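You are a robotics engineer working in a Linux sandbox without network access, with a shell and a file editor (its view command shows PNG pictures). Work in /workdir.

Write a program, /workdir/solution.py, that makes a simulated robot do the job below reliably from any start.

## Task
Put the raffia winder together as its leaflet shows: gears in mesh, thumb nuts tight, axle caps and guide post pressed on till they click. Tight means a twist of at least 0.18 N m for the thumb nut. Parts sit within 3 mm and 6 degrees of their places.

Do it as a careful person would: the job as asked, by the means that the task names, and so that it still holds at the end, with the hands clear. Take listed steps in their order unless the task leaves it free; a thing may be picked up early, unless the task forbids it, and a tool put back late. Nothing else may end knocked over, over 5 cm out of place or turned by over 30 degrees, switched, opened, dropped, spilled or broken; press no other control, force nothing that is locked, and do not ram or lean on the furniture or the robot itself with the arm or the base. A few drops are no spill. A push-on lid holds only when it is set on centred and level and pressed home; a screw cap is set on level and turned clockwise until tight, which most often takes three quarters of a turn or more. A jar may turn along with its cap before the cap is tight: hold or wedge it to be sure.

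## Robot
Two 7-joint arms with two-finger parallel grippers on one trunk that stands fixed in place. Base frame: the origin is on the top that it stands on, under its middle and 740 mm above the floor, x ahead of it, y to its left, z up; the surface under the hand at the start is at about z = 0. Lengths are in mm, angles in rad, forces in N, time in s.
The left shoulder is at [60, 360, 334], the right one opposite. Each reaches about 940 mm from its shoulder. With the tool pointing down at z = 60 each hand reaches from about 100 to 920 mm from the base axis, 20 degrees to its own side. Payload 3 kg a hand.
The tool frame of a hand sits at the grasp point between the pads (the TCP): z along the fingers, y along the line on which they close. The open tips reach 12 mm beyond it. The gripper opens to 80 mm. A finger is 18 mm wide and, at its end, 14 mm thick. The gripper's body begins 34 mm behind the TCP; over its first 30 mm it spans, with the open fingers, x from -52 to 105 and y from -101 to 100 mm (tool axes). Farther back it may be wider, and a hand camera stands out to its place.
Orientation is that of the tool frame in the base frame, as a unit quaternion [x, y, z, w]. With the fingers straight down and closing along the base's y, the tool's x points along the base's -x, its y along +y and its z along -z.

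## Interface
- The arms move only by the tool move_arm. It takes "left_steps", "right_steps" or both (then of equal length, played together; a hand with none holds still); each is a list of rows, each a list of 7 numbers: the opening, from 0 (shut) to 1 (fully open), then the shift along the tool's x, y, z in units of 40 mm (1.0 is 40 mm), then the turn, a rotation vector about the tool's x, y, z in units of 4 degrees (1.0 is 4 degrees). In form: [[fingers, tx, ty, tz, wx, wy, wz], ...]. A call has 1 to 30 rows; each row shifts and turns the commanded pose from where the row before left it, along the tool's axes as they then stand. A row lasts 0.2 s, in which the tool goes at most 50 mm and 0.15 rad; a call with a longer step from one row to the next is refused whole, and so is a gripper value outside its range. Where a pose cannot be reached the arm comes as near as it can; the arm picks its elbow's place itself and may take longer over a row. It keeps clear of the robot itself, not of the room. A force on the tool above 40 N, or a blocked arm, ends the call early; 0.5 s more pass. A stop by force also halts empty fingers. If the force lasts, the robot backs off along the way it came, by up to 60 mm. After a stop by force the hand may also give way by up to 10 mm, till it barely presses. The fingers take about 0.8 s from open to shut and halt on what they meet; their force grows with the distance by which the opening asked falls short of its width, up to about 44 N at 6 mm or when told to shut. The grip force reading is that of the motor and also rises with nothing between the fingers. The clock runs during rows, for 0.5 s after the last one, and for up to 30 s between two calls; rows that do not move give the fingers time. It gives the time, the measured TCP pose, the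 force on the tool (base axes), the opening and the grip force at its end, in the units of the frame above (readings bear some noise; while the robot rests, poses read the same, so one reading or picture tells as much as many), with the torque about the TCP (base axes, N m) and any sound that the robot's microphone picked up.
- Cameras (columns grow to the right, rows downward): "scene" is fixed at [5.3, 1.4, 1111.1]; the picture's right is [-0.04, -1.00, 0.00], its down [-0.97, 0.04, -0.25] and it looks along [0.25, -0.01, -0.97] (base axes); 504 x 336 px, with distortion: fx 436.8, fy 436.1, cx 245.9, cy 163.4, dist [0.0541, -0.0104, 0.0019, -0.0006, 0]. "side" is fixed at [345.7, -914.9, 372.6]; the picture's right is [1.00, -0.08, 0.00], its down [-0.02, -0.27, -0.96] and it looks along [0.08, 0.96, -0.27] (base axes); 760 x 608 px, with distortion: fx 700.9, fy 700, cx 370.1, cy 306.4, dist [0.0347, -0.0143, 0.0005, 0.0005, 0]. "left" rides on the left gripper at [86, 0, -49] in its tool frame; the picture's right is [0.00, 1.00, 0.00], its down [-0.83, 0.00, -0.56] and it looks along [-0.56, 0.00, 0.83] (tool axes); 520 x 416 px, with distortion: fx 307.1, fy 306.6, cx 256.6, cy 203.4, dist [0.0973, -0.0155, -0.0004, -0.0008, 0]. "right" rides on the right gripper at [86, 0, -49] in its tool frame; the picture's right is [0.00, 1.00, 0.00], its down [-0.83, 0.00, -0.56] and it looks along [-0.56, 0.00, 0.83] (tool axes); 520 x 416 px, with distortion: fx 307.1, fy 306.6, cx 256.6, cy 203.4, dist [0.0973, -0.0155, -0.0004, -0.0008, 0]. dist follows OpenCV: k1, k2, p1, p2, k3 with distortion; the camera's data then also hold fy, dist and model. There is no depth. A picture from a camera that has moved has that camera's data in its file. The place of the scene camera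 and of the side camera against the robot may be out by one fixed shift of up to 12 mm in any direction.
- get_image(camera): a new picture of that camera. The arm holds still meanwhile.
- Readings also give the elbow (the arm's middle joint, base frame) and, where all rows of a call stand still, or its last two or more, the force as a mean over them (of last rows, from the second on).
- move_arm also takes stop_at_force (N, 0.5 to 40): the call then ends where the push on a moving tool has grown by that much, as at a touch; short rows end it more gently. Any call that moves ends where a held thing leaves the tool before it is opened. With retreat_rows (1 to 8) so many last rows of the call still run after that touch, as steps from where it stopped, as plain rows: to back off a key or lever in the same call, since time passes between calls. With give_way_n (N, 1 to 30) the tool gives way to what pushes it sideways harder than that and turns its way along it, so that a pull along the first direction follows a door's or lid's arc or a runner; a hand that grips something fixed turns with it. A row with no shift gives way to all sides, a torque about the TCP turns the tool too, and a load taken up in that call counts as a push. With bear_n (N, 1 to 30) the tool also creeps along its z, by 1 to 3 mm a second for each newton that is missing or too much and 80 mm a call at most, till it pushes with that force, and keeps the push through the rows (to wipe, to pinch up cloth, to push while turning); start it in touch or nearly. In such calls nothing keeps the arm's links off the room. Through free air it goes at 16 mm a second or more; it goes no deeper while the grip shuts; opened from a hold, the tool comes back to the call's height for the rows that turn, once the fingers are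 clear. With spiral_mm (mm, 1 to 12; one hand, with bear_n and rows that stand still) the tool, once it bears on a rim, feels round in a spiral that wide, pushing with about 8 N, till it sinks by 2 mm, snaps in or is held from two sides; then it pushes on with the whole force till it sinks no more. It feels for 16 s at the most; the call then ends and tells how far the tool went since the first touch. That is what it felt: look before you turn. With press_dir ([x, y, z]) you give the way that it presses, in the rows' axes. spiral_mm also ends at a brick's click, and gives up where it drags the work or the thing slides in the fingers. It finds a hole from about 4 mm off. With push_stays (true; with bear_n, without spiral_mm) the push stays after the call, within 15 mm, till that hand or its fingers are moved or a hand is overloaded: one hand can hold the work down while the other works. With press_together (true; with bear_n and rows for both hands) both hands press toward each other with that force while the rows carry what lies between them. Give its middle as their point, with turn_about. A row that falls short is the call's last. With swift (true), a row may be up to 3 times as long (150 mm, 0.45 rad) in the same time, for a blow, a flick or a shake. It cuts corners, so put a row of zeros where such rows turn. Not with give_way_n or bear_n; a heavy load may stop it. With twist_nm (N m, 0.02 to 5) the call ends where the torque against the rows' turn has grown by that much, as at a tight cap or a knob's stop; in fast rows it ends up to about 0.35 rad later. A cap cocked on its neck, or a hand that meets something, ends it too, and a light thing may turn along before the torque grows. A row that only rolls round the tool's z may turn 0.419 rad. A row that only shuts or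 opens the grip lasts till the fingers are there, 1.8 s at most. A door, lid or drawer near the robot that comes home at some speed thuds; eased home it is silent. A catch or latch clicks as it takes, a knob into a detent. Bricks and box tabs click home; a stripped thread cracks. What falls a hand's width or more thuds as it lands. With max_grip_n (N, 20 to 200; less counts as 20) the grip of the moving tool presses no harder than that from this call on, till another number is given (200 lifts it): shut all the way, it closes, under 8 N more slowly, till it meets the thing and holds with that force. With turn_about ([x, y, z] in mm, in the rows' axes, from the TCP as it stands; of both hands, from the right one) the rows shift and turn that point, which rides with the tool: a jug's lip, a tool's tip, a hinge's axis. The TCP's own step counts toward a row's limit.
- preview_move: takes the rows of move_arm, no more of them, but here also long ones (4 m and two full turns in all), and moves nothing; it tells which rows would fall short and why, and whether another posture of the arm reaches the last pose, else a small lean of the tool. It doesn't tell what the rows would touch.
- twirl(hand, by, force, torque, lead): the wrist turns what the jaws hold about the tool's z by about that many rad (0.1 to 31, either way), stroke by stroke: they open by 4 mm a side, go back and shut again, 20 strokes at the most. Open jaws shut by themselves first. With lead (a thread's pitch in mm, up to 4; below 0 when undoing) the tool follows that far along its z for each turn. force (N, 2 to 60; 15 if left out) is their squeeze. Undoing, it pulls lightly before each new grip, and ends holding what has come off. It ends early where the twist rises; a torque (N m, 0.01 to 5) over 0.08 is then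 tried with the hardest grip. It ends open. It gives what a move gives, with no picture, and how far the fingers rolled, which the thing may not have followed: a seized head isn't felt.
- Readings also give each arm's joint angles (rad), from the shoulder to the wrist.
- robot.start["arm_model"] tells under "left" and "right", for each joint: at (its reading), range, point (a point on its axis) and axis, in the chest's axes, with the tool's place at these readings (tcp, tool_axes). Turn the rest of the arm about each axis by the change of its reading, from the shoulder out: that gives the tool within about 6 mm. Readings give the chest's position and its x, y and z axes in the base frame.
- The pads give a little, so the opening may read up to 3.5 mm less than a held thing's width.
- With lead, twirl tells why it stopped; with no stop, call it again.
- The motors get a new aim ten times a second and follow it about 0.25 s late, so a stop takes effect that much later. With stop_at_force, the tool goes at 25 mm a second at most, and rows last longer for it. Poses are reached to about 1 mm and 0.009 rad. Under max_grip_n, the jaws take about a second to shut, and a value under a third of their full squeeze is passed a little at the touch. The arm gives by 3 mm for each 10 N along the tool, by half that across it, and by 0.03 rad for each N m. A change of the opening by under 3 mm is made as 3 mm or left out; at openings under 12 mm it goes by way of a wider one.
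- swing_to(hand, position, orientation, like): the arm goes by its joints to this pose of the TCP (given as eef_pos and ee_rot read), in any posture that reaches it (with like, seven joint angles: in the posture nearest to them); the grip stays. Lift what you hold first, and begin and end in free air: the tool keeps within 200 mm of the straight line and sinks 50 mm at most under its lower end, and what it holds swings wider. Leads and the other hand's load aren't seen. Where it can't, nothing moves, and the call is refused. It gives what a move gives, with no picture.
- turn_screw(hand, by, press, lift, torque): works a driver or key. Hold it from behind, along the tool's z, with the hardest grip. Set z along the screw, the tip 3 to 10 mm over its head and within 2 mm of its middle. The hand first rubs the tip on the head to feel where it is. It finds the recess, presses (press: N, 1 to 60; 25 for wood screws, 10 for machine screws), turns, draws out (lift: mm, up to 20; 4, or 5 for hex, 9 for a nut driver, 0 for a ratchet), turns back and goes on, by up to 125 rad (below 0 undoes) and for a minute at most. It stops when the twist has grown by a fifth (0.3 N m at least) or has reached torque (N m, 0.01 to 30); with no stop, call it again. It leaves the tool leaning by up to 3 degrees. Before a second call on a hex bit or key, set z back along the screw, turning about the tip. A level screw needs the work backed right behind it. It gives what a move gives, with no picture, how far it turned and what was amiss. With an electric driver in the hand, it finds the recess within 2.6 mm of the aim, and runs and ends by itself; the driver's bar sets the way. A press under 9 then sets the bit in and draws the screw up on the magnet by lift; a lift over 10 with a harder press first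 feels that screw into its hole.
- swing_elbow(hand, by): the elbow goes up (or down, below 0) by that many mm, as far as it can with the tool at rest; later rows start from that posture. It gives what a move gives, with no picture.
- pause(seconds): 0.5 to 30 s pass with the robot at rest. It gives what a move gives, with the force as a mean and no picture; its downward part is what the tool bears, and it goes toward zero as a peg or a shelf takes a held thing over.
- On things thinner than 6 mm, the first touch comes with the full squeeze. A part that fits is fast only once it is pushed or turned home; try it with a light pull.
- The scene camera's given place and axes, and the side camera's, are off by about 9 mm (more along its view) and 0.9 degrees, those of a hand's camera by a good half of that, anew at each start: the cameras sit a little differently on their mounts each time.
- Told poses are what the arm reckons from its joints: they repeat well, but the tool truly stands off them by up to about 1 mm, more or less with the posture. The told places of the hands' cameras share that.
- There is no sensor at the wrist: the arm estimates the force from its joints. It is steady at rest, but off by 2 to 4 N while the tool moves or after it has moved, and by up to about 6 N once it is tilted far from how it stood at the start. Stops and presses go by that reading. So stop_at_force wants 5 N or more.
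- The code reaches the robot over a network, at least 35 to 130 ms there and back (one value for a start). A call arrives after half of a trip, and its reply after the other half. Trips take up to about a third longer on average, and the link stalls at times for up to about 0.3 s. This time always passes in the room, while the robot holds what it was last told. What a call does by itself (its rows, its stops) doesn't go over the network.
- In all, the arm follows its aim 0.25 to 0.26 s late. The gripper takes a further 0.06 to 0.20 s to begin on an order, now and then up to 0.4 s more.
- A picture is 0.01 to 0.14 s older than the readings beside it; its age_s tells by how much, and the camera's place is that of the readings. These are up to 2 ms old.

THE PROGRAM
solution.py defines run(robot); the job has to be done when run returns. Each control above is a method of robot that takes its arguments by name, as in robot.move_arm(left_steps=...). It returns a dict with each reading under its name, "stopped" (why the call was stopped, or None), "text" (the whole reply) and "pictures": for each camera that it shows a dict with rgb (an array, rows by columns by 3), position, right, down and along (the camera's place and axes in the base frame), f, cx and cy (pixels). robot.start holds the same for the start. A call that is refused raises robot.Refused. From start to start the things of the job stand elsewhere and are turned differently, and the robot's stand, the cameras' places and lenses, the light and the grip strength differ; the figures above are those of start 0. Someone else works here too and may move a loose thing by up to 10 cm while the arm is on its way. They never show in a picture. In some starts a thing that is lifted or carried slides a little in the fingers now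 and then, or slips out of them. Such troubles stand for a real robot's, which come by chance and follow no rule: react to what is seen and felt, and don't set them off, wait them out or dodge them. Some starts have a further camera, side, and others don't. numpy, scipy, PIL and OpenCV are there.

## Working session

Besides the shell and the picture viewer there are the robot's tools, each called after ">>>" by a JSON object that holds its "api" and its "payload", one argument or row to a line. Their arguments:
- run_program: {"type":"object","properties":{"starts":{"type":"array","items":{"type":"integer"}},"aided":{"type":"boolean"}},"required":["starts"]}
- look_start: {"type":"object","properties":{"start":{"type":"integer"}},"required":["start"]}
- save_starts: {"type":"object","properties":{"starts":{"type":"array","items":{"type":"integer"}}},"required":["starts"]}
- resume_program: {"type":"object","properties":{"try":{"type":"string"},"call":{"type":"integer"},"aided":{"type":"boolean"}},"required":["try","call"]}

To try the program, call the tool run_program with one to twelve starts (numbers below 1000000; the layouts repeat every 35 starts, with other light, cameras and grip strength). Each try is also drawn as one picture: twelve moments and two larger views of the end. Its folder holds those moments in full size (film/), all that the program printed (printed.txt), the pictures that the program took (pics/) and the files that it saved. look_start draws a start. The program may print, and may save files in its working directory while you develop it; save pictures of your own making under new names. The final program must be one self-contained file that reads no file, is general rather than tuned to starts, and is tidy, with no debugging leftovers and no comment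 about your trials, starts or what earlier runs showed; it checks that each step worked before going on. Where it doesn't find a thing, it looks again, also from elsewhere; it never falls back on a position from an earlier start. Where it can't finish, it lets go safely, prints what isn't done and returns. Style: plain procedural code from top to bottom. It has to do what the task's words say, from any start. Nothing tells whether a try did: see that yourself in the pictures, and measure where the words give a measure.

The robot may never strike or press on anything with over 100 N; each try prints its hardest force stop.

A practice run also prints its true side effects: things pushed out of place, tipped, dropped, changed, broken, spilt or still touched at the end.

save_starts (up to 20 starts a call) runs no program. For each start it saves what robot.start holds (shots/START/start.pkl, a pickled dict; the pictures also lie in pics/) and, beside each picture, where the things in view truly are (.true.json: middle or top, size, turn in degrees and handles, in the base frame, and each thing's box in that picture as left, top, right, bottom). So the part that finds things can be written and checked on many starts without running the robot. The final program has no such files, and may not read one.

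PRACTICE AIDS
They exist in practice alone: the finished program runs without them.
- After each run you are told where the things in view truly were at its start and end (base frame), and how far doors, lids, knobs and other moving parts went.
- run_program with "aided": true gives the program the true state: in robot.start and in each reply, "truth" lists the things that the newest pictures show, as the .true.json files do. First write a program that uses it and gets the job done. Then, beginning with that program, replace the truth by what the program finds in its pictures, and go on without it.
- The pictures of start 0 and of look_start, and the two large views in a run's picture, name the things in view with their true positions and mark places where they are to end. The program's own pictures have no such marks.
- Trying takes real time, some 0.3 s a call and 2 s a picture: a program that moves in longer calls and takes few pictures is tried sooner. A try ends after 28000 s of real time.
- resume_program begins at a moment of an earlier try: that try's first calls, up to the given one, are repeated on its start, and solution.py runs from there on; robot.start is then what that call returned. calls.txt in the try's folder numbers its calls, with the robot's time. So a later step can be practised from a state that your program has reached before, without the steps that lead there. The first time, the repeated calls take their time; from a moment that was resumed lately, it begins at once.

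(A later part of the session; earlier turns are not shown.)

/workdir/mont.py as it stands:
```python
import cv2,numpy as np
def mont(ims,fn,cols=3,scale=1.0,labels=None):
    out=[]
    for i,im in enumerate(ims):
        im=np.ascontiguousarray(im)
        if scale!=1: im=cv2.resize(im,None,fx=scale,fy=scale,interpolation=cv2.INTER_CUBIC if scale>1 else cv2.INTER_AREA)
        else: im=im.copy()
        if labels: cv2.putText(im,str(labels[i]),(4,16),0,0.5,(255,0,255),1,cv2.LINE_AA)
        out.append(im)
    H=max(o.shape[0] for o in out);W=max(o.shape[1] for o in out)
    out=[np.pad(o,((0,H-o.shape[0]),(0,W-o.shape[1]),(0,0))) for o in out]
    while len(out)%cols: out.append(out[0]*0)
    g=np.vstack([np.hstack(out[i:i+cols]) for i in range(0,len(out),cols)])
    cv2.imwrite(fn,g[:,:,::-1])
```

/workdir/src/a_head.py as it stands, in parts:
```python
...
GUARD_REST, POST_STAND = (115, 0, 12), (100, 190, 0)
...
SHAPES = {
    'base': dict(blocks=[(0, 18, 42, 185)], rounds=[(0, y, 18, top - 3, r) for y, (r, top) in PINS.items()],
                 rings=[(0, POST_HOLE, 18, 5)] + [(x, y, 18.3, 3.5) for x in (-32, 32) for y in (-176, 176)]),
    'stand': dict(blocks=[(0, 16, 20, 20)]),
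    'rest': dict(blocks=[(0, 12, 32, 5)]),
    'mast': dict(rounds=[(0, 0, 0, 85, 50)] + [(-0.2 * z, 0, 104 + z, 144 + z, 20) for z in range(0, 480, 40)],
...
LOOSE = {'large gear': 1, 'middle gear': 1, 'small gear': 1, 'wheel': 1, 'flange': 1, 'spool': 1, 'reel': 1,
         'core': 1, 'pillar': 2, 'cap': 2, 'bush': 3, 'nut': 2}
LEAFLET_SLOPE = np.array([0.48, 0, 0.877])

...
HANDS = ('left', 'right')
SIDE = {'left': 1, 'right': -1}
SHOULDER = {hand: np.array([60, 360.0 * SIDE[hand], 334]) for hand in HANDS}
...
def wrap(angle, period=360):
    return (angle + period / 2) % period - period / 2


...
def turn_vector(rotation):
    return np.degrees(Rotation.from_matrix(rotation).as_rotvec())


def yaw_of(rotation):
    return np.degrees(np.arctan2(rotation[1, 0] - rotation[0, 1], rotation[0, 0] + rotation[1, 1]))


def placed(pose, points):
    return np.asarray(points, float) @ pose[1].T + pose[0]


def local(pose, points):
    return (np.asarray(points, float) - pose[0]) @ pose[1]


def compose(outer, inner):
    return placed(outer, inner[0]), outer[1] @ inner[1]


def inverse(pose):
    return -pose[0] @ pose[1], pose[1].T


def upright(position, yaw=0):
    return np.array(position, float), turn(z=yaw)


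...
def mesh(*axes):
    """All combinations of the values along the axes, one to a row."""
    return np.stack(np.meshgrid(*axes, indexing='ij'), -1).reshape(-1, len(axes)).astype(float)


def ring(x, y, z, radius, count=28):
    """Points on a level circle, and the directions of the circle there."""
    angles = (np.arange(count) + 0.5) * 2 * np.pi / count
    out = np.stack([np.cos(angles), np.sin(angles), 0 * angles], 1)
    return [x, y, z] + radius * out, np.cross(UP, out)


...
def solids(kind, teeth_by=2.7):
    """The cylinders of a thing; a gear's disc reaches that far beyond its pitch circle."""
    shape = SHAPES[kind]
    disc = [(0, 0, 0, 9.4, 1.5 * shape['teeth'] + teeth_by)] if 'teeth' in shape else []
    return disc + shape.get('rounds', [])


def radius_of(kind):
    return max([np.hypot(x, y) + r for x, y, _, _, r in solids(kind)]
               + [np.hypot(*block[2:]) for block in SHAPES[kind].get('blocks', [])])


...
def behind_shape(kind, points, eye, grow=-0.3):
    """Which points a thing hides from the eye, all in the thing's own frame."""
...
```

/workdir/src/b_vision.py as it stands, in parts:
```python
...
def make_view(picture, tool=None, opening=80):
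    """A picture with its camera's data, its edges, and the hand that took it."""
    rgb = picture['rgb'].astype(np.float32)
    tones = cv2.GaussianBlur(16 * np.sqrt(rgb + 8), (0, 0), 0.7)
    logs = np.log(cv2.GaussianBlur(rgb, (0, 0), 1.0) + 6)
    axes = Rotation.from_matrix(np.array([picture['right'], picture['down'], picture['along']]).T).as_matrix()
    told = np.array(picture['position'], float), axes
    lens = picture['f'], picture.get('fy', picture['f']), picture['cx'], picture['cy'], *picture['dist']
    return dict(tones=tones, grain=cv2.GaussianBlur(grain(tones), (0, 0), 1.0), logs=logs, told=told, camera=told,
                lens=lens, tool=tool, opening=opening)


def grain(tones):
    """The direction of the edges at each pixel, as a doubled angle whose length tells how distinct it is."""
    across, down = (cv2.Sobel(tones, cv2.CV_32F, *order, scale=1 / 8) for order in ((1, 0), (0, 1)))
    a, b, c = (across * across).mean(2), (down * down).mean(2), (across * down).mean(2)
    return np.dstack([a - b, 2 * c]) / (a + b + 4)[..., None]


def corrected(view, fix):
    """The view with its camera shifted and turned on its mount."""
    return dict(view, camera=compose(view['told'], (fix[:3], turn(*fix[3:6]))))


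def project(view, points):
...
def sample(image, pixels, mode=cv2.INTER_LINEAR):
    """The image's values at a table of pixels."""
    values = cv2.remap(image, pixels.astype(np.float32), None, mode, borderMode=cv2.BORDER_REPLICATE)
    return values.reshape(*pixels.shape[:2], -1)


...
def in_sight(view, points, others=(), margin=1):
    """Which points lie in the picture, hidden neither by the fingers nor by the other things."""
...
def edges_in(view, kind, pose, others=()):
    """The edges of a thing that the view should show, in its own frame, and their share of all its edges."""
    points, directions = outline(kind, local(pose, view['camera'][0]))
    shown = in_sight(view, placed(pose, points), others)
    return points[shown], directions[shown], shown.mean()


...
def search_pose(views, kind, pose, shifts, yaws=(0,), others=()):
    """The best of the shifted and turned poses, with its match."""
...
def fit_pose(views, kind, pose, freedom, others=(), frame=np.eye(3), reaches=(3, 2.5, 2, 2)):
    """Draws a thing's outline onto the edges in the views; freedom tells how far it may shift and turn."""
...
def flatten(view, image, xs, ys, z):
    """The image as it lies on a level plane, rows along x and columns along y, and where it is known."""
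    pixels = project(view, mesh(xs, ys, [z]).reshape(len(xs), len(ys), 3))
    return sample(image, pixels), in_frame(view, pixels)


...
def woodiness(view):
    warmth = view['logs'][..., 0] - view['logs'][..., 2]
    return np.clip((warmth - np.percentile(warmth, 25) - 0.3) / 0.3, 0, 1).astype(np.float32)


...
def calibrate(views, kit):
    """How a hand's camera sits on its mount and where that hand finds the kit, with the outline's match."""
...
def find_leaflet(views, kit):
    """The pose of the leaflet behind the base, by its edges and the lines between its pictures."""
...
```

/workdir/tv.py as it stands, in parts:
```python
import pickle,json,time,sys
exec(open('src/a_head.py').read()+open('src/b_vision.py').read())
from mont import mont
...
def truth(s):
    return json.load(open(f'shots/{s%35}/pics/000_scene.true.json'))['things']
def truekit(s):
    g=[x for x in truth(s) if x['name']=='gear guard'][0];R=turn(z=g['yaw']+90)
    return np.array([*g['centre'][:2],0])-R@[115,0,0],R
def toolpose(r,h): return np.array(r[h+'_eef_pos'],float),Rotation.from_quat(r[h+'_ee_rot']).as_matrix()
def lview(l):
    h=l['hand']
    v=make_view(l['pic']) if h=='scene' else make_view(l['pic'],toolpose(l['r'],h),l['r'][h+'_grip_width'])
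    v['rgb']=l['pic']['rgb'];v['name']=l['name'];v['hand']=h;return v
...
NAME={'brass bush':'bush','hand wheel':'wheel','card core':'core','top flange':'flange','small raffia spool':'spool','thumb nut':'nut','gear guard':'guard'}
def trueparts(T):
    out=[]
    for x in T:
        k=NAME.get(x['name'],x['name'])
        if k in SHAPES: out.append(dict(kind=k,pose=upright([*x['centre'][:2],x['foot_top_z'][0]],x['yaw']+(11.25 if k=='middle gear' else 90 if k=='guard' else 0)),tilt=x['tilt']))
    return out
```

```bash
cd /workdir && export OMP_NUM_THREADS=1 OPENBLAS_NUM_THREADS=1; python - <<'EOF'
s=open('src/a_head.py').read()
s=s.replace("""LEAFLET_SLOPE =""","""# Hue and least saturation against the table's colour; the grey parts have limits of lightness instead.
HUES = {'large gear': (-2, 0.3), 'cap': (-2, 0.3), 'flange': (-45, 0.3), 'core': (-63, 0.08), 'bush': (-78, 0.3),
        'middle gear': (-85, 0.3), 'spool': (-119, 0.3), 'wheel': (-145, 0.3), 'small gear': (122, 0.3)}
GREYS = {'pillar': (-3, -0.2), 'nut': (-0.7, 3), 'reel': (-0.6, 3)}
LEAFLET_SLOPE =""")
open('src/a_head.py','w').write(s)
s=open('src/b_vision.py').read()
s=s.replace("""    axes = Rotation.from_matrix(np.array([picture""","""    tints = np.dstack([logs[..., 0] - logs[..., 1], logs[..., 2] - logs[..., 1], logs.mean(2)])
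    tints -= np.median(tints[(np.hypot(tints[..., 0], tints[..., 1]) < 0.35) & (tints[..., 2] > 4)], 0)
    axes = Rotation.from_matrix(np.array([picture""").replace("logs=logs, told","tints=tints, told")
s=s.replace("warmth = view['logs'][..., 0] - view['logs'][..., 2]","warmth = view['tints'][..., 0] - view['tints'][..., 1]")
open('src/b_vision.py','w').write(s)
EOF
cat > src/c_detect.py <<'EOF'

# -------------------------------------------------------------------------------- the loose parts

def likeness(kind, tints):
    """How much each colour is that of the part, from 0 to 1."""
    saturation = np.hypot(tints[..., 0], tints[..., 1])
    if kind in GREYS:
        darkest, lightest = GREYS[kind]
        within = np.minimum(tints[..., 2] - darkest, lightest - tints[..., 2])
        return np.clip(3 - saturation / 0.12, 0, 1) * np.clip(0.5 + within / 0.2, 0, 1)
    hue, least = HUES[kind]
    off = np.abs(wrap(np.degrees(np.arctan2(tints[..., 1], tints[..., 0])) - hue))
    pale = np.clip(3.5 - saturation / 0.14, 0, 1) if kind == 'core' else 1
    return np.clip(2 * saturation / least - 1, 0, 1) * np.clip(2 - off / (12 + 1.2 / least), 0, 1) * pale


def colour_match(view, kind, pose, others):
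    _, _, bottom, top, radius = solids(kind, -3.6)[0]
    points = np.vstack([ring(0, 0, top, radius - 1.8)[0], ring(0, 0, (bottom + top) / 2, radius)[0]])
    points = placed(pose, points[~behind_shape(kind, points, local(pose, view['camera'][0]))])
    points = points[in_sight(view, points, others)]
    return likeness(kind, sample(view['tints'], project(view, points)[None])).mean() if len(points) else 0


def hints(view, kinds, levels=(0,), cell=1.25):
    """Places where the view shows a circle or a patch of colour that could be the top of a standing part."""
    eye, axes = view['camera']
    corners = mesh([-0.85, 0.85], [-0.68, 0.68], [1]) @ axes.T
    corners = eye + corners * eye[2] / np.maximum(-corners[:, 2:], 0.6)
    xs, ys = (np.arange(corners[:, i].min(), corners[:, i].max(), cell) for i in (0, 1))
    tones, known = flatten(view, view['tones'], xs, ys, 0)
    edges = grain(tones) * known[..., None]
    tints = flatten(view, view['tints'], xs, ys, 0)[0]
    found = []
    for kind, level in [(kind, level) for kind in kinds for level in levels]:
        _, _, _, top, radius = solids(kind, -2)[0]
        scale = eye[2] / (eye[2] - top - level)
        if not 1 < scale < 2.5:
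            continue
        size = int((radius + 8) * scale / cell)
        dx, dy = np.mgrid[-size:size + 1, -size:size + 1] * cell / scale
        out, angle = np.hypot(dx, dy), np.arctan2(dx, dy)
        face = ((out < radius) & (out > 0.8 * radius - 3)).astype(np.float32)
        colour = (likeness(kind, tints) * known).astype(np.float32)
        if 'teeth' in SHAPES[kind]:
            around = ((out > radius + 5) & (out < radius + 8)).astype(np.float32)
            response = cv2.filter2D(colour, -1, face / face.sum() - around / around.sum())
        else:
            radii = [radius] + [mark[3] for mark in SHAPES[kind].get('rings', []) if mark[2] == top]
            rims = sum(np.exp(-((out - r) * scale / cell) ** 2) for r in radii)
            response = sum(cv2.filter2D(edges[..., i], -1, rims / rims.sum() * wave(2 * angle))
                           for i, wave in enumerate((np.cos, np.sin)))
            response = response * np.minimum(0.3 + cv2.filter2D(colour, -1, face / face.sum()), 1)
        rows, columns = np.nonzero((response == cv2.dilate(response, np.ones((11, 11)))) & (response > 0.25))
        for i in np.argsort(-response[rows, columns])[:LOOSE[kind] + 5]:
            place = eye[:2] + (np.array([xs[rows[i]], ys[columns[i]]]) - eye[:2]) / scale
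            found.append((kind, upright([*place, level])))
    return found


def yaw_trials(kind):
    if 'period' not in SHAPES[kind]:
        return [0]
    return np.arange(0, SHAPES[kind]['period'], 90 / SHAPES[kind].get('teeth', 12))


def examine(view, kind, pose, others, reach=4):
    """A part's best pose near the given one, and how sure the view makes it, from 0 to about 0.8."""
    steps = np.linspace(-reach, reach, 7)
    pose, _ = search_pose([view], kind, pose, mesh(steps, steps, [0]), yaw_trials(kind), others)
    pose, match = fit_pose([view], kind, pose, np.array([3, 3, 0.2, 0, 0, 5 * ('period' in SHAPES[kind])]), others)
    share = edges_in(view, kind, pose, others)[2]
    colour = colour_match(view, kind, pose, others)
    bonus = 0.15 if 'teeth' in SHAPES[kind] else 0
    return pose, (match + bonus) * min(1, 0.25 + 1.25 * colour) * min(1, share / 0.8)


def explained(thing, eye, others):
    """Whether another thing takes up this thing's room or hides its middle from the eye."""
    middle = placed(thing['pose'], [[0, 0, solids(thing['kind'])[0][3] - 1]])
    return any(behind_shape(other['kind'], local(other['pose'], middle), local(other['pose'], eye), 2)[0]
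               or (other['kind'] in LOOSE and np.linalg.norm(other['pose'][0] - thing['pose'][0])
                   < radius_of(other['kind']) + radius_of(thing['kind']) - 7)
               for other in others if other['kind'] != 'leaflet')


def sightings(views, kinds, others, levels=(0,)):
    """The standing parts that the views show, apart from the other things."""
    found = []
    for view in views:
        for kind, pose in hints(view, kinds, levels):
            if colour_match(view, kind, pose, others) > 0.25:
                pose, score = examine(view, kind, pose, others)
                if score > 0.36:
                    found.append(dict(kind=kind, pose=pose, score=score, eye=view['camera'][0]))
    kept = []
    for thing in sorted(found, key=lambda thing: -thing['score'] - radius_of(thing['kind']) / 60):
        if not explained(thing, thing['eye'], list(others) + kept):
            kept.append(thing)
    return kept


def fixtures(kit, leaflet):
    """The things that stand still: the kit's base and holders, the leaflet, and the robot's feet."""
    things = [('base', kit), ('stand', compose(kit, upright(POST_STAND))), ('leaflet', leaflet),
              ('mast', upright([0, 0, 0]))]
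    things += [('rest', compose(kit, upright([GUARD_REST[0], y, 0]))) for y in (-75, 75)]
    things += [('pedestal', upright([*SHOULDER[hand][:2], 0], 0)) for hand in HANDS]
    return [dict(kind=kind, pose=pose) for kind, pose in things]

EOF
sed -i "s#exec(open('src/a_head.py').read()+open('src/b_vision.py').read())#exec(''.join(open('src/'+f).read() for f in ('a_head.py','b_vision.py','c_detect.py')))#" tv.py
cat > t1.py <<'EOF'
exec(open('tv.py').read())
for s in (4,18,28):
    L=pickle.load(open(f'runs/008_start{s}/log.pkl','rb'));K=truekit(s);T=trueparts(truth(s));A=[];C=[]
    for h in HANDS:
        V=[lview(l) for l in L if l['hand']==h]
        fix=calibrate([v for v in V if v['name']=='base'],K)[0]
        A+=[corrected(v,fix) for v in V if v['name']=='survey'][:4]+[corrected(v,fix) for v in V if v['name']=='mast']
        C+=[corrected(v,fix) for v in V if v['name'] in NAME or v['name'] in SHAPES and v['name'] not in('base','guard','post','mast')][::3]
    F=fixtures(K,find_leaflet(A,K)[0])+[dict(kind='guard',pose=compose(K,upright(GUARD_REST))),dict(kind='post',pose=compose(K,upright(POST_STAND)))]
    def show(S):
        for x in S:
            d=[(np.linalg.norm(t['pose'][0]-x['pose'][0]),t) for t in T if t['kind']==x['kind']]
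            d,t=min(d,key=lambda x:x[0]) if d else (99,None)
            per=SHAPES[x['kind']].get('period')
            print(f"{x['kind']} {x['score']:.2f}",(f'e{d:.1f}'+(f" y{wrap(yaw_of(x['pose'][1])-yaw_of(t['pose'][1]),per):.1f}" if per else '')) if d<6 else f"?? {x['pose'][0][:2].round()}",end=' | ')
        print()
    t=time.time();S=sightings(A,LOOSE,F);print(s,len(S),time.time()-t);show(S)
    t=time.time()
    for v in C: print('  ',v['name'],end=': ');show(sightings([v],LOOSE,F))
    print((time.time()-t)/len(C))
EOF
python t1.py
```

```text
4 24 15.80107831954956
wheel 0.78 e0.8 y0.1 | flange 0.81 e1.0 | middle gear 0.80 e0.4 y0.0 | reel 0.76 e0.2 | spool 0.77 e0.7 | core 0.84 e0.7 | large gear 0.55 e1.0 y-0.3 | bush 0.82 e0.9 | cap 0.82 ?? [ 376. -303.] | bush 0.81 e0.4 | nut 0.75 e0.9 | flange 0.49 ?? [430. 744.] | cap 0.80 ?? [ 501. -420.] | pillar 0.80 e1.9 | pillar 0.78 e0.8 | pillar 0.78 ?? [299.  30.] | bush 0.74 e0.4 | nut 0.67 e1.1 | pillar 0.45 ?? [495.   9.] | pillar 0.43 ?? [-136.  -91.] | cap 0.41 ?? [ 372. -290.] | pillar 0.40 ?? [ 433. -153.] | pillar 0.38 ?? [494. -77.] | pillar 0.36 ?? [-185.  -38.] | 
   brass bush: flange 0.77 e0.7 | spool 0.65 e2.0 | bush 0.80 e0.5 | 
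   pillar: core 0.81 e2.1 | bush 0.89 e1.0 | pillar 0.82 ?? [256.  32.] | 
   card core: middle gear 0.79 e2.1 y0.2 | core 0.79 e1.9 | bush 0.88 e1.0 | pillar 0.84 ?? [300.  29.] | bush 0.73 e2.6 | cap 0.70 ?? [ 379. -304.] | pillar 0.49 e3.0 | 
   top flange: flange 0.82 e1.7 | bush 0.79 e1.6 | 
   small raffia spool: flange 0.84 e1.0 | spool 0.71 e0.6 | bush 0.88 e0.7 | bush 0.64 e1.7 | 
   brass bush: pillar 0.86 e0.2 | bush 0.81 e0.5 | pillar 0.46 ?? [489. -80.] | pillar 0.43 ?? [490.   8.] | 
   pillar: bush 0.88 e1.1 | pillar 0.77 ?? [299.  29.] | 
   hand wheel: wheel 0.82 e0.8 y0.3 | 
   card core: core 0.79 e0.2 | bush 0.82 e1.4 | pillar 0.74 ?? [299.  29.] | bush 0.68 e0.2 | bush 0.59 e0.3 | 
   thumb nut: wheel 0.81 e0.3 y0.7 | cap 0.87 ?? [ 502. -420.] | nut 0.67 e0.3 | nut 0.65 e0.7 | 
0.70601966381073
18 24 15.3908851146698
wheel 0.77 e0.8 y-0.3 | flange 0.80 e0.7 | middle gear 0.79 e1.0 y-0.1 | large gear 0.69 e1.1 y-0.2 | spool 0.75 e0.6 | reel 0.66 e1.2 | core 0.82 e0.5 | nut 0.81 e1.1 | bush 0.85 e0.9 | bush 0.82 e1.5 | bush 0.79 e0.7 | pillar 0.77 e1.2 | cap 0.76 ?? [ 176. -255.] | cap 0.76 ?? [ 356. -486.] | pillar 0.74 e1.9 | middle gear 0.42 ?? [435. 737.] | nut 0.57 e1.8 | small gear 0.48 e0.2 y-0.6 | cap 0.50 ?? [ 177. -244.] | nut 0.38 ?? [511. 735.] | pillar 0.42 ?? [335. 182.] | pillar 0.40 ?? [492.  18.] | cap 0.39 ?? [270. 645.] | pillar 0.36 ?? [490. -74.] | 
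   brass bush: flange 0.82 e1.0 | core 0.80 e0.9 | bush 0.82 e1.1 | pillar 0.79 e1.5 | spool 0.42 e1.5 | pillar 0.47 ?? [247. 175.] | 
   small gear: middle gear 0.96 e0.4 y-0.1 | cap 0.82 ?? [ 178. -254.] | small gear 0.66 e1.2 y-0.0 | nut 0.69 e1.1 | bush 0.70 e1.9 | bush 0.70 e1.6 | 
   pillar: wheel 0.62 e0.2 y-0.3 | pillar 0.83 e0.9 | bush 0.66 e0.3 | pillar 0.39 ?? [489. -69.] | pillar 0.37 ?? [489.  16.] | 
   card core: middle gear 0.80 e0.3 y0.3 | core 0.81 e0.5 | bush 0.83 e0.6 | pillar 0.68 e1.2 | pillar 0.50 e1.9 | 
   small raffia spool: spool 0.66 e0.8 | 
   brass bush: flange 0.77 e1.2 | spool 0.60 e1.4 | bush 0.80 e0.8 | reel 0.43 ?? [296.  82.] | pillar 0.69 e1.0 | 
   small gear: middle gear 0.88 e1.2 y-0.0 | core 0.73 e1.4 | nut 0.78 e0.7 | small gear 0.67 e1.0 y-0.0 | pillar 0.57 e2.0 | 
   pillar: flange 0.73 e1.9 | core 0.82 e0.9 | reel 0.58 e0.7 | pillar 0.82 e1.3 | bush 0.78 e1.2 | 
   hand wheel: wheel 0.84 e1.0 y-0.1 | 
   card core: flange 0.73 e2.8 | core 0.81 e1.5 | spool 0.56 e3.4 | pillar 0.76 e2.1 | bush 0.73 e1.6 | 
0.8847570896148682
28 22 14.847374200820923
wheel 0.71 e1.4 y0.4 | flange 0.72 e1.2 | reel 0.69 e0.5 | middle gear 0.71 e0.7 y0.1 | spool 0.73 e0.5 | large gear 0.58 e1.0 y0.2 | core 0.82 e0.8 | nut 0.77 e0.1 | cap 0.81 ?? [ 415. -321.] | flange 0.46 ?? [435. 840.] | nut 0.70 e0.6 | bush 0.75 e2.1 | cap 0.74 ?? [ 517. -122.] | pillar 0.73 e1.5 | pillar 0.72 e1.0 | bush 0.65 e2.2 | core 0.44 ?? [482. 245.] | pillar 0.40 ?? [-130.  -61.] | bush 0.38 ?? [218. 332.] | pillar 0.37 ?? [350. 232.] | bush 0.36 ?? [ 368. 1041.] | pillar 0.36 ?? [495.  23.] | 
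   brass bush: cap 0.77 ?? [ 516. -123.] | pillar 0.40 ?? [491. 116.] | 
   large gear: large gear 0.76 e1.5 y0.2 | middle gear 0.60 e1.5 y0.1 | cap 0.66 ?? [ 518. -124.] | nut 0.39 e0.6 | 
   pillar: pillar 0.77 e0.8 | pillar 0.43 ?? [488.  38.] | pillar 0.38 ?? [488. 125.] | 
   card core: core 0.76 e0.4 | 
   small raffia spool: spool 0.64 e0.3 | 
   brass bush: pillar 0.36 e0.8 | 
   large gear: large gear 0.71 e0.9 y0.2 | wheel 0.40 e0.3 y90.4 | reel 0.43 e0.7 | nut 0.66 e0.6 | pillar 0.63 e0.2 | 
   thumb nut: large gear 0.71 e0.9 y0.1 | flange 0.79 e0.4 | reel 0.70 e1.0 | pillar 0.74 e0.1 | bush 0.73 e1.3 | pillar 0.73 e1.1 | nut 0.61 e0.6 | 
0.6740881204605103
```

```bash
cd /workdir && export OMP_NUM_THREADS=1 OPENBLAS_NUM_THREADS=1; cat > t1.py <<'EOF'
exec(open('tv.py').read())
M=[];P=[]
for s in range(35):
    st=pickle.load(open(f'shots/{s}/start.pkl','rb'))
    for h in HANDS:
        t=toolpose(st,h);m=compose(inverse(t),make_view(st['pictures'][h])['told']);M.append(np.r_[m[0],turn_vector(m[1])])
        P.append(np.r_[t[0]*[1,SIDE[h],1],turn_vector(t[1]@np.diag([-1.,1,-1]))])
    if s in(3,7,24): print(s,P[-2:],st['left_elbow'],st['right_elbow'])
M=np.array(M);P=np.array(P);print(M.min(0),M.max(0),P.min(0),P.max(0),sep='\n');print(st['pictures']['left']['position'],st['pictures']['left']['along'],st.keys())
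EOF
python t1.py
```

```text
3 [array([595.7 , -94.4 , 322.5 ,   0.11,  -0.11,   0.  ]), array([410.  , 445.6 , 358.3 ,   0.  ,   0.  ,   0.11])] [236.8, 222.1, 572.0] [-50.2, -334.1, 639.9]
7 [array([528.3, 235.7, 359.7,   0. ,   0. ,   0. ]), array([423.7, 237. , 395.6,   0. ,   0. ,   0. ])] [72.0, 348.1, 659.9] [-37.2, -365.1, 646.1]
24 [array([460.5, 514.6, 369.9,   0. ,   0. ,   0. ]), array([485.1,  -7.5, 337.6,   0. ,   0. ,   0. ])] [19.1, 348.0, 658.0] [132.0, -299.1, 646.9]
[ 84.8   -0.7  -49.7  -26.96 -26.96  86.98]
[ 88.2    0.73 -47.33 -26.67 -26.67  87.2 ]
[400.9  -94.4  319.1   -0.11  -0.11  -0.23]
[685.8  562.8  426.6    0.23   0.23   0.23]
[527.7 187.8 424.8] [ 0.56 -0.   -0.83] dict_keys(['stopped', 'text', 't', 'left_eef_pos', 'left_ee_rot', 'left_force', 'left_moment', 'left_grip_width', 'left_grasp_force', 'left_joint angles', 'left_elbow', 'right_eef_pos', 'right_ee_rot', 'right_force', 'right_moment', 'right_grip_width', 'right_grasp_force', 'right_joint angles', 'right_elbow', 'chest position', 'chest axes', 'pictures', 'arm_model'])
```

```bash
cd /workdir && ls && wc -l src/* && cat src/a_head.py
```

```text
ba0.py
ba1.py
cams.pkl
cmp.py
ex.py
ex2.py
hard.py
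kin.py
lf.py
lib0.py
mech.py
mk.sh
mont.py
obs.py
pics
reach.py
runs
sh.py
shots
solution.py
src
start0
t.py
t1.py
tv.py
v
vis0.py
vis1.py
  238 src/a_head.py
  221 src/b_vision.py
  110 src/c_detect.py
  569 total
"""Puts the raffia winder together in the order of its leaflet.

The base is found in the scene picture, and each hand camera is calibrated on it. The hand cameras
then find the loose parts by their outlines and colours. Every part is looked at again before it is
gripped, in the fingers before it is fitted, and in its place afterwards.

Lengths are in mm and angles in degrees. A pose is a pair of a position and a rotation matrix. The
kit's frame lies on the table under the middle of the base, x toward the leaflet, y along the base.
"""
import cv2
import numpy as np
from scipy.spatial.transform import Rotation

# ---------------------------------------------------------------------------------------- the kit

WOODEN_PIN, POST_HOLE, NEAR_STUD, TALL_AXLE, SHORT_AXLE, MEDIUM_AXLE, FAR_STUD = 148, 98, 52, -2, -41, -95, -158
PINS = {WOODEN_PIN: (5.4, 78), NEAR_STUD: (2.9, 63), TALL_AXLE: (4, 138), SHORT_AXLE: (4, 45),
        MEDIUM_AXLE: (4, 83), FAR_STUD: (2.9, 63)}  # place along the base: radius, top
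GUARD_REST, POST_STAND = (115, 0, 12), (100, 190, 0)

# rounds: (x, y, bottom, top, radius); blocks: (bottom, top, half length, half width);
# rings: (x, y, z, radius), edges that hide nothing; socket: (z, half side) of a square hole;
# teeth: their number; period: the smallest turn after which the thing looks the same;
# hold: (width, height of the fingertips) for the grip.
SHAPES = {
    'base': dict(blocks=[(0, 18, 42, 185)], rounds=[(0, y, 18, top - 3, r) for y, (r, top) in PINS.items()],
                 rings=[(0, POST_HOLE, 18, 5)] + [(x, y, 18.3, 3.5) for x in (-32, 32) for y in (-176, 176)]),
    'stand': dict(blocks=[(0, 16, 20, 20)]),
    'rest': dict(blocks=[(0, 12, 32, 5)]),
    'mast': dict(rounds=[(0, 0, 0, 85, 50)] + [(-0.2 * z, 0, 104 + z, 144 + z, 20) for z in range(0, 480, 40)],
                 blocks=[(84, 104, 76, 28)]),
    'pedestal': dict(rounds=[(0, 0, 0, 140, 72), (0, 0, 140, 400, 62), (-50, 0, 0, 90, 90)]),
    'guard': dict(blocks=[(0, 5, 22, 120)], period=360, hold=(44, 0),
                  rings=[(0, 105, 5, 3.2), (0, 51, 5, 11.5), (0, -42, 5, 11.5), (0, -105, 5, 3.2)]),
    'post': dict(rounds=[(0, 0, 16, 70, 8), (0, 0, 70, 73, 11.3), (0, 0, 88, 94, 11)], hold=(22, 76)),
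    'large gear': dict(teeth=20, rounds=[(0, 0, 9.4, 24.4, 10.3)], blocks=[(24.4, 37.8, 7.05, 7.05)],
                       rings=[(0, 0, 39.7, 4.1)], period=90, hold=(20.6, 14)),
    'middle gear': dict(teeth=16, rounds=[(0, 0, 9.4, 16.8, 10.4)], rings=[(0, 0, 16.8, 4.2)],
                        period=22.5, hold=(20.6, 11.5)),
    'small gear': dict(teeth=10, rounds=[(0, 0, 9.4, 24.4, 10.3)], blocks=[(24.4, 37.8, 7.05, 7.05)],
                       rings=[(0, 0, 39.7, 4.1)], period=180, hold=(20.6, 14)),
    'wheel': dict(rounds=[(0, 0, 0, 9.8, 35.9), (27.1, 0, 9.8, 38, 6.7)], socket=(9.8, 7.23),
                  period=360, hold=(72, 2)),
    'flange': dict(rounds=[(0, 0, 0, 4, 27.9), (0, 0, 4, 15.9, 10.8)], rings=[(0, 0, 15.9, 4.35)], hold=(21.6, 7)),
    'spool': dict(rounds=[(0, 0, 3, 45, 25.2)], rings=[(0, 0, 50, 21.8), (0, 0, 50, 6.6)], hold=(51, 30)),
    'reel': dict(rounds=[(0, 0, 0, 4.6, 28), (0, 0, 4.6, 50.2, 14)], rings=[(0, 0, 52.5, 12.2), (0, 0, 52.5, 4.3)],
                 hold=(28, 42)),
    'core': dict(rounds=[(0, 0, 0, 47.5, 17.95)], rings=[(0, 0, 47.5, 14.5)], hold=(36, 38)),
    'pillar': dict(rounds=[(0, 0, 0, 27.9, 8.9)], rings=[(0, 0, 27.9, 3.35)], hold=(18, 17)),
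    'cap': dict(rounds=[(0, 0, 0, 15.7, 9.1)], hold=(18.2, 5)),
    'bush': dict(rounds=[(0, 0, 0, 9.3, 9.3)], rings=[(0, 0, 9.3, 4.25)], hold=(18.6, 1.7)),
    'nut': dict(rounds=[(0, 0, 4, 13.6, 12.6)], rings=[(0, 0, 13.6, 3.1)], hold=(25.5, 4.5)),
}
LOOSE = {'large gear': 1, 'middle gear': 1, 'small gear': 1, 'wheel': 1, 'flange': 1, 'spool': 1, 'reel': 1,
         'core': 1, 'pillar': 2, 'cap': 2, 'bush': 3, 'nut': 2}
# Hue and least saturation against the table's colour; the grey parts have limits of lightness instead.
HUES = {'large gear': (-2, 0.3), 'cap': (-2, 0.3), 'flange': (-45, 0.3), 'core': (-63, 0.08), 'bush': (-78, 0.3),
        'middle gear': (-85, 0.3), 'spool': (-119, 0.3), 'wheel': (-145, 0.3), 'small gear': (122, 0.3)}
GREYS = {'pillar': (-3, -0.2), 'nut': (-0.7, 3), 'reel': (-0.6, 3)}
LEAFLET_SLOPE = np.array([0.48, 0, 0.877])

# -------------------------------------------------------------------------------------- the robot

HANDS = ('left', 'right')
SIDE = {'left': 1, 'right': -1}
SHOULDER = {hand: np.array([60, 360.0 * SIDE[hand], 334]) for hand in HANDS}
CAMERA_PLACE, CAMERA_LOOK = np.array([86, 0, -49.0]), np.array([-0.56, 0, 0.83])
UP = np.array([0, 0, 1.0])
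TIPS = 12.3

# Boxes in the tool frame, (x from, x to, y from, y to, front end in z); all reach back to the wrist.
# The fingers' y counts from the pad's face.
FINGER_BOXES = np.array([[-9, 9, 0, 15, TIPS], [-10, 10, 8, 20, -3], [-11, 11, 8, 25, -11], [-11, 11, 8, 30, -18]])
BODY_BOXES = np.array([[-21, 21, -102, 102, -34], [-53, -21, -17, 17, -45], [21, 40, -6, 6, -83],
                       [40, 56, -6, 6, -77], [56, 72, -6, 6, -70], [72, 108, -15, 15, -44],
                       [-26, 26, -102, 102, -90], [-45, 45, -45, 45, -100], [-70, 70, -70, 70, -125]], float)

state = {}


class Trouble(Exception):
    """A step cannot be finished."""


# --------------------------------------------------------------------------------------- geometry

def unit(v):
    return v / np.maximum(np.linalg.norm(v, axis=-1, keepdims=True), 1e-9)


def wrap(angle, period=360):
    return (angle + period / 2) % period - period / 2


def turn(x=0, y=0, z=0):
    """The rotation matrix of a rotation vector."""
    return cv2.Rodrigues(np.radians([x, y, z]).astype(float))[0]


def turn_vector(rotation):
    return np.degrees(Rotation.from_matrix(rotation).as_rotvec())


def yaw_of(rotation):
    return np.degrees(np.arctan2(rotation[1, 0] - rotation[0, 1], rotation[0, 0] + rotation[1, 1]))


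def placed(pose, points):
    return np.asarray(points, float) @ pose[1].T + pose[0]


def local(pose, points):
    return (np.asarray(points, float) - pose[0]) @ pose[1]


def compose(outer, inner):
    return placed(outer, inner[0]), outer[1] @ inner[1]


def inverse(pose):
    return -pose[0] @ pose[1], pose[1].T


def upright(position, yaw=0):
    return np.array(position, float), turn(z=yaw)


def shifted(pose, shift):
    return pose[0] + shift, pose[1]


def mesh(*axes):
    """All combinations of the values along the axes, one to a row."""
    return np.stack(np.meshgrid(*axes, indexing='ij'), -1).reshape(-1, len(axes)).astype(float)


def ring(x, y, z, radius, count=28):
    """Points on a level circle, and the directions of the circle there."""
    angles = (np.arange(count) + 0.5) * 2 * np.pi / count
    out = np.stack([np.cos(angles), np.sin(angles), 0 * angles], 1)
    return [x, y, z] + radius * out, np.cross(UP, out)


def line(start, end, count):
    start, end = np.array(start, float), np.array(end, float)
    share = (np.arange(count)[:, None] + 0.5) / count
    return start + share * (end - start), np.tile(unit(end - start), (count, 1))


def rectangle(z, half_x, half_y):
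    corners = [(half_x, half_y, z), (-half_x, half_y, z), (-half_x, -half_y, z), (half_x, -half_y, z)]
    counts = [int(4 + half / 5) for half in (half_x, half_y, half_x, half_y)]
    return [line(corners[i], corners[(i + 1) % 4], counts[i]) for i in range(4)]


def join(pieces):
    return np.vstack([piece[0] for piece in pieces]), np.vstack([piece[1] for piece in pieces])


def tooth_outline(teeth):
    pitch = 1.5 * teeth
    flank = [(pitch - 3.6, 2.3), (pitch, 2.2), (pitch + 2.7, 0.96)]
    tooth = [(r, -half / r) for r, half in flank] + [(r, half / r) for r, half in flank[::-1]]
    corners = np.array([[r * np.cos(a + k * 2 * np.pi / teeth), r * np.sin(a + k * 2 * np.pi / teeth), 9.4]
                        for k in range(teeth) for r, a in tooth])
    following = np.roll(corners, -1, 0)
    return (corners + following) / 2, unit(following - corners)


def solids(kind, teeth_by=2.7):
    """The cylinders of a thing; a gear's disc reaches that far beyond its pitch circle."""
    shape = SHAPES[kind]
    disc = [(0, 0, 0, 9.4, 1.5 * shape['teeth'] + teeth_by)] if 'teeth' in shape else []
    return disc + shape.get('rounds', [])


def radius_of(kind):
    return max([np.hypot(x, y) + r for x, y, _, _, r in solids(kind)]
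               + [np.hypot(*block[2:]) for block in SHAPES[kind].get('blocks', [])])


def height_of(kind):
    shape = SHAPES[kind]
    return max([solid[3] for solid in solids(kind)] + [mark[2] for mark in shape.get('rings', [])]
               + [block[1] for block in shape.get('blocks', [])])


def behind_box(points, eye, low, high):
    """Which points a box hides from the eye."""
    ray = eye - points
    ray[np.abs(ray) < 1e-9] = 1e-9
    a, b = (low - points) / ray, (high - points) / ray
    return np.maximum(np.minimum(a, b).max(1), 0) < np.minimum(np.maximum(a, b).min(1), 1)


def behind_shape(kind, points, eye, grow=-0.3):
    """Which points a thing hides from the eye, all in the thing's own frame."""
    hidden = np.zeros(len(points), bool)
    ray = eye - points
    rise = np.where(np.abs(ray[:, 2]) < 1e-9, 1e-9, ray[:, 2])
    for x, y, bottom, top, radius in solids(kind, 2.7 if grow > 0 else -3.6):
        a, b = (bottom - grow - points[:, 2]) / rise, (top + grow - points[:, 2]) / rise
        enter, leave = np.maximum(np.minimum(a, b), 0), np.minimum(np.maximum(a, b), 1)
        out = points[:, :2] - [x, y]
        nearest = np.clip(-(out * ray[:, :2]).sum(1) / ((ray[:, :2] ** 2).sum(1) + 1e-9), enter, leave)
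        hidden |= (enter < leave) & (np.hypot(*(out + nearest[:, None] * ray[:, :2]).T) < radius + grow)
    for bottom, top, half_x, half_y in SHAPES[kind].get('blocks', []):
        hidden |= behind_box(points, eye, np.array([-half_x, -half_y, bottom]) - grow,
                             np.array([half_x, half_y, top]) + grow)
    return hidden


def outline(kind, eye):
    """Points and directions of the edges that a thing shows to the eye, in its own frame."""
    if kind == 'leaflet':
        rows = [line(s * LEAFLET_SLOPE + [0, -200, 3], s * LEAFLET_SLOPE + [0, 200, 3], 30) for s in (0, 98, 186, 303)]
        columns = [line([0, y, 3], 270 * LEAFLET_SLOPE + [0, y, 3], 20) for y in (-207.5, -40, 119, 207.5)]
        return join(rows + columns)
    shape = SHAPES[kind]
    pieces = [ring(*mark, 16) for mark in shape.get('rings', [])]
    for x, y, bottom, top, radius in shape.get('rounds', []):
        if kind != 'base':
            pieces += [ring(x, y, bottom, radius), ring(x, y, top, radius)]
        toward = eye[:2] - [x, y]
        spread = np.arccos(min(radius / max(np.linalg.norm(toward), 1e-9), 1))
        for angle in np.arctan2(toward[1], toward[0]) + np.array([-spread, spread]):
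            foot = [x + radius * np.cos(angle), y + radius * np.sin(angle)]
            pieces.append(line([*foot, bottom], [*foot, top], int(min(1 + (top - bottom) / 3, 10))))
    for bottom, top, half_x, half_y in shape.get('blocks', []):
        pieces += rectangle(top, half_x, half_y)
    if 'socket' in shape:
        pieces += rectangle(*shape['socket'], shape['socket'][1])
    if 'teeth' in shape:
        pieces.append(tooth_outline(shape['teeth']))
    points, directions = join(pieces)
    shown = ~behind_shape(kind, points, eye)
    return points[shown], directions[shown]
```

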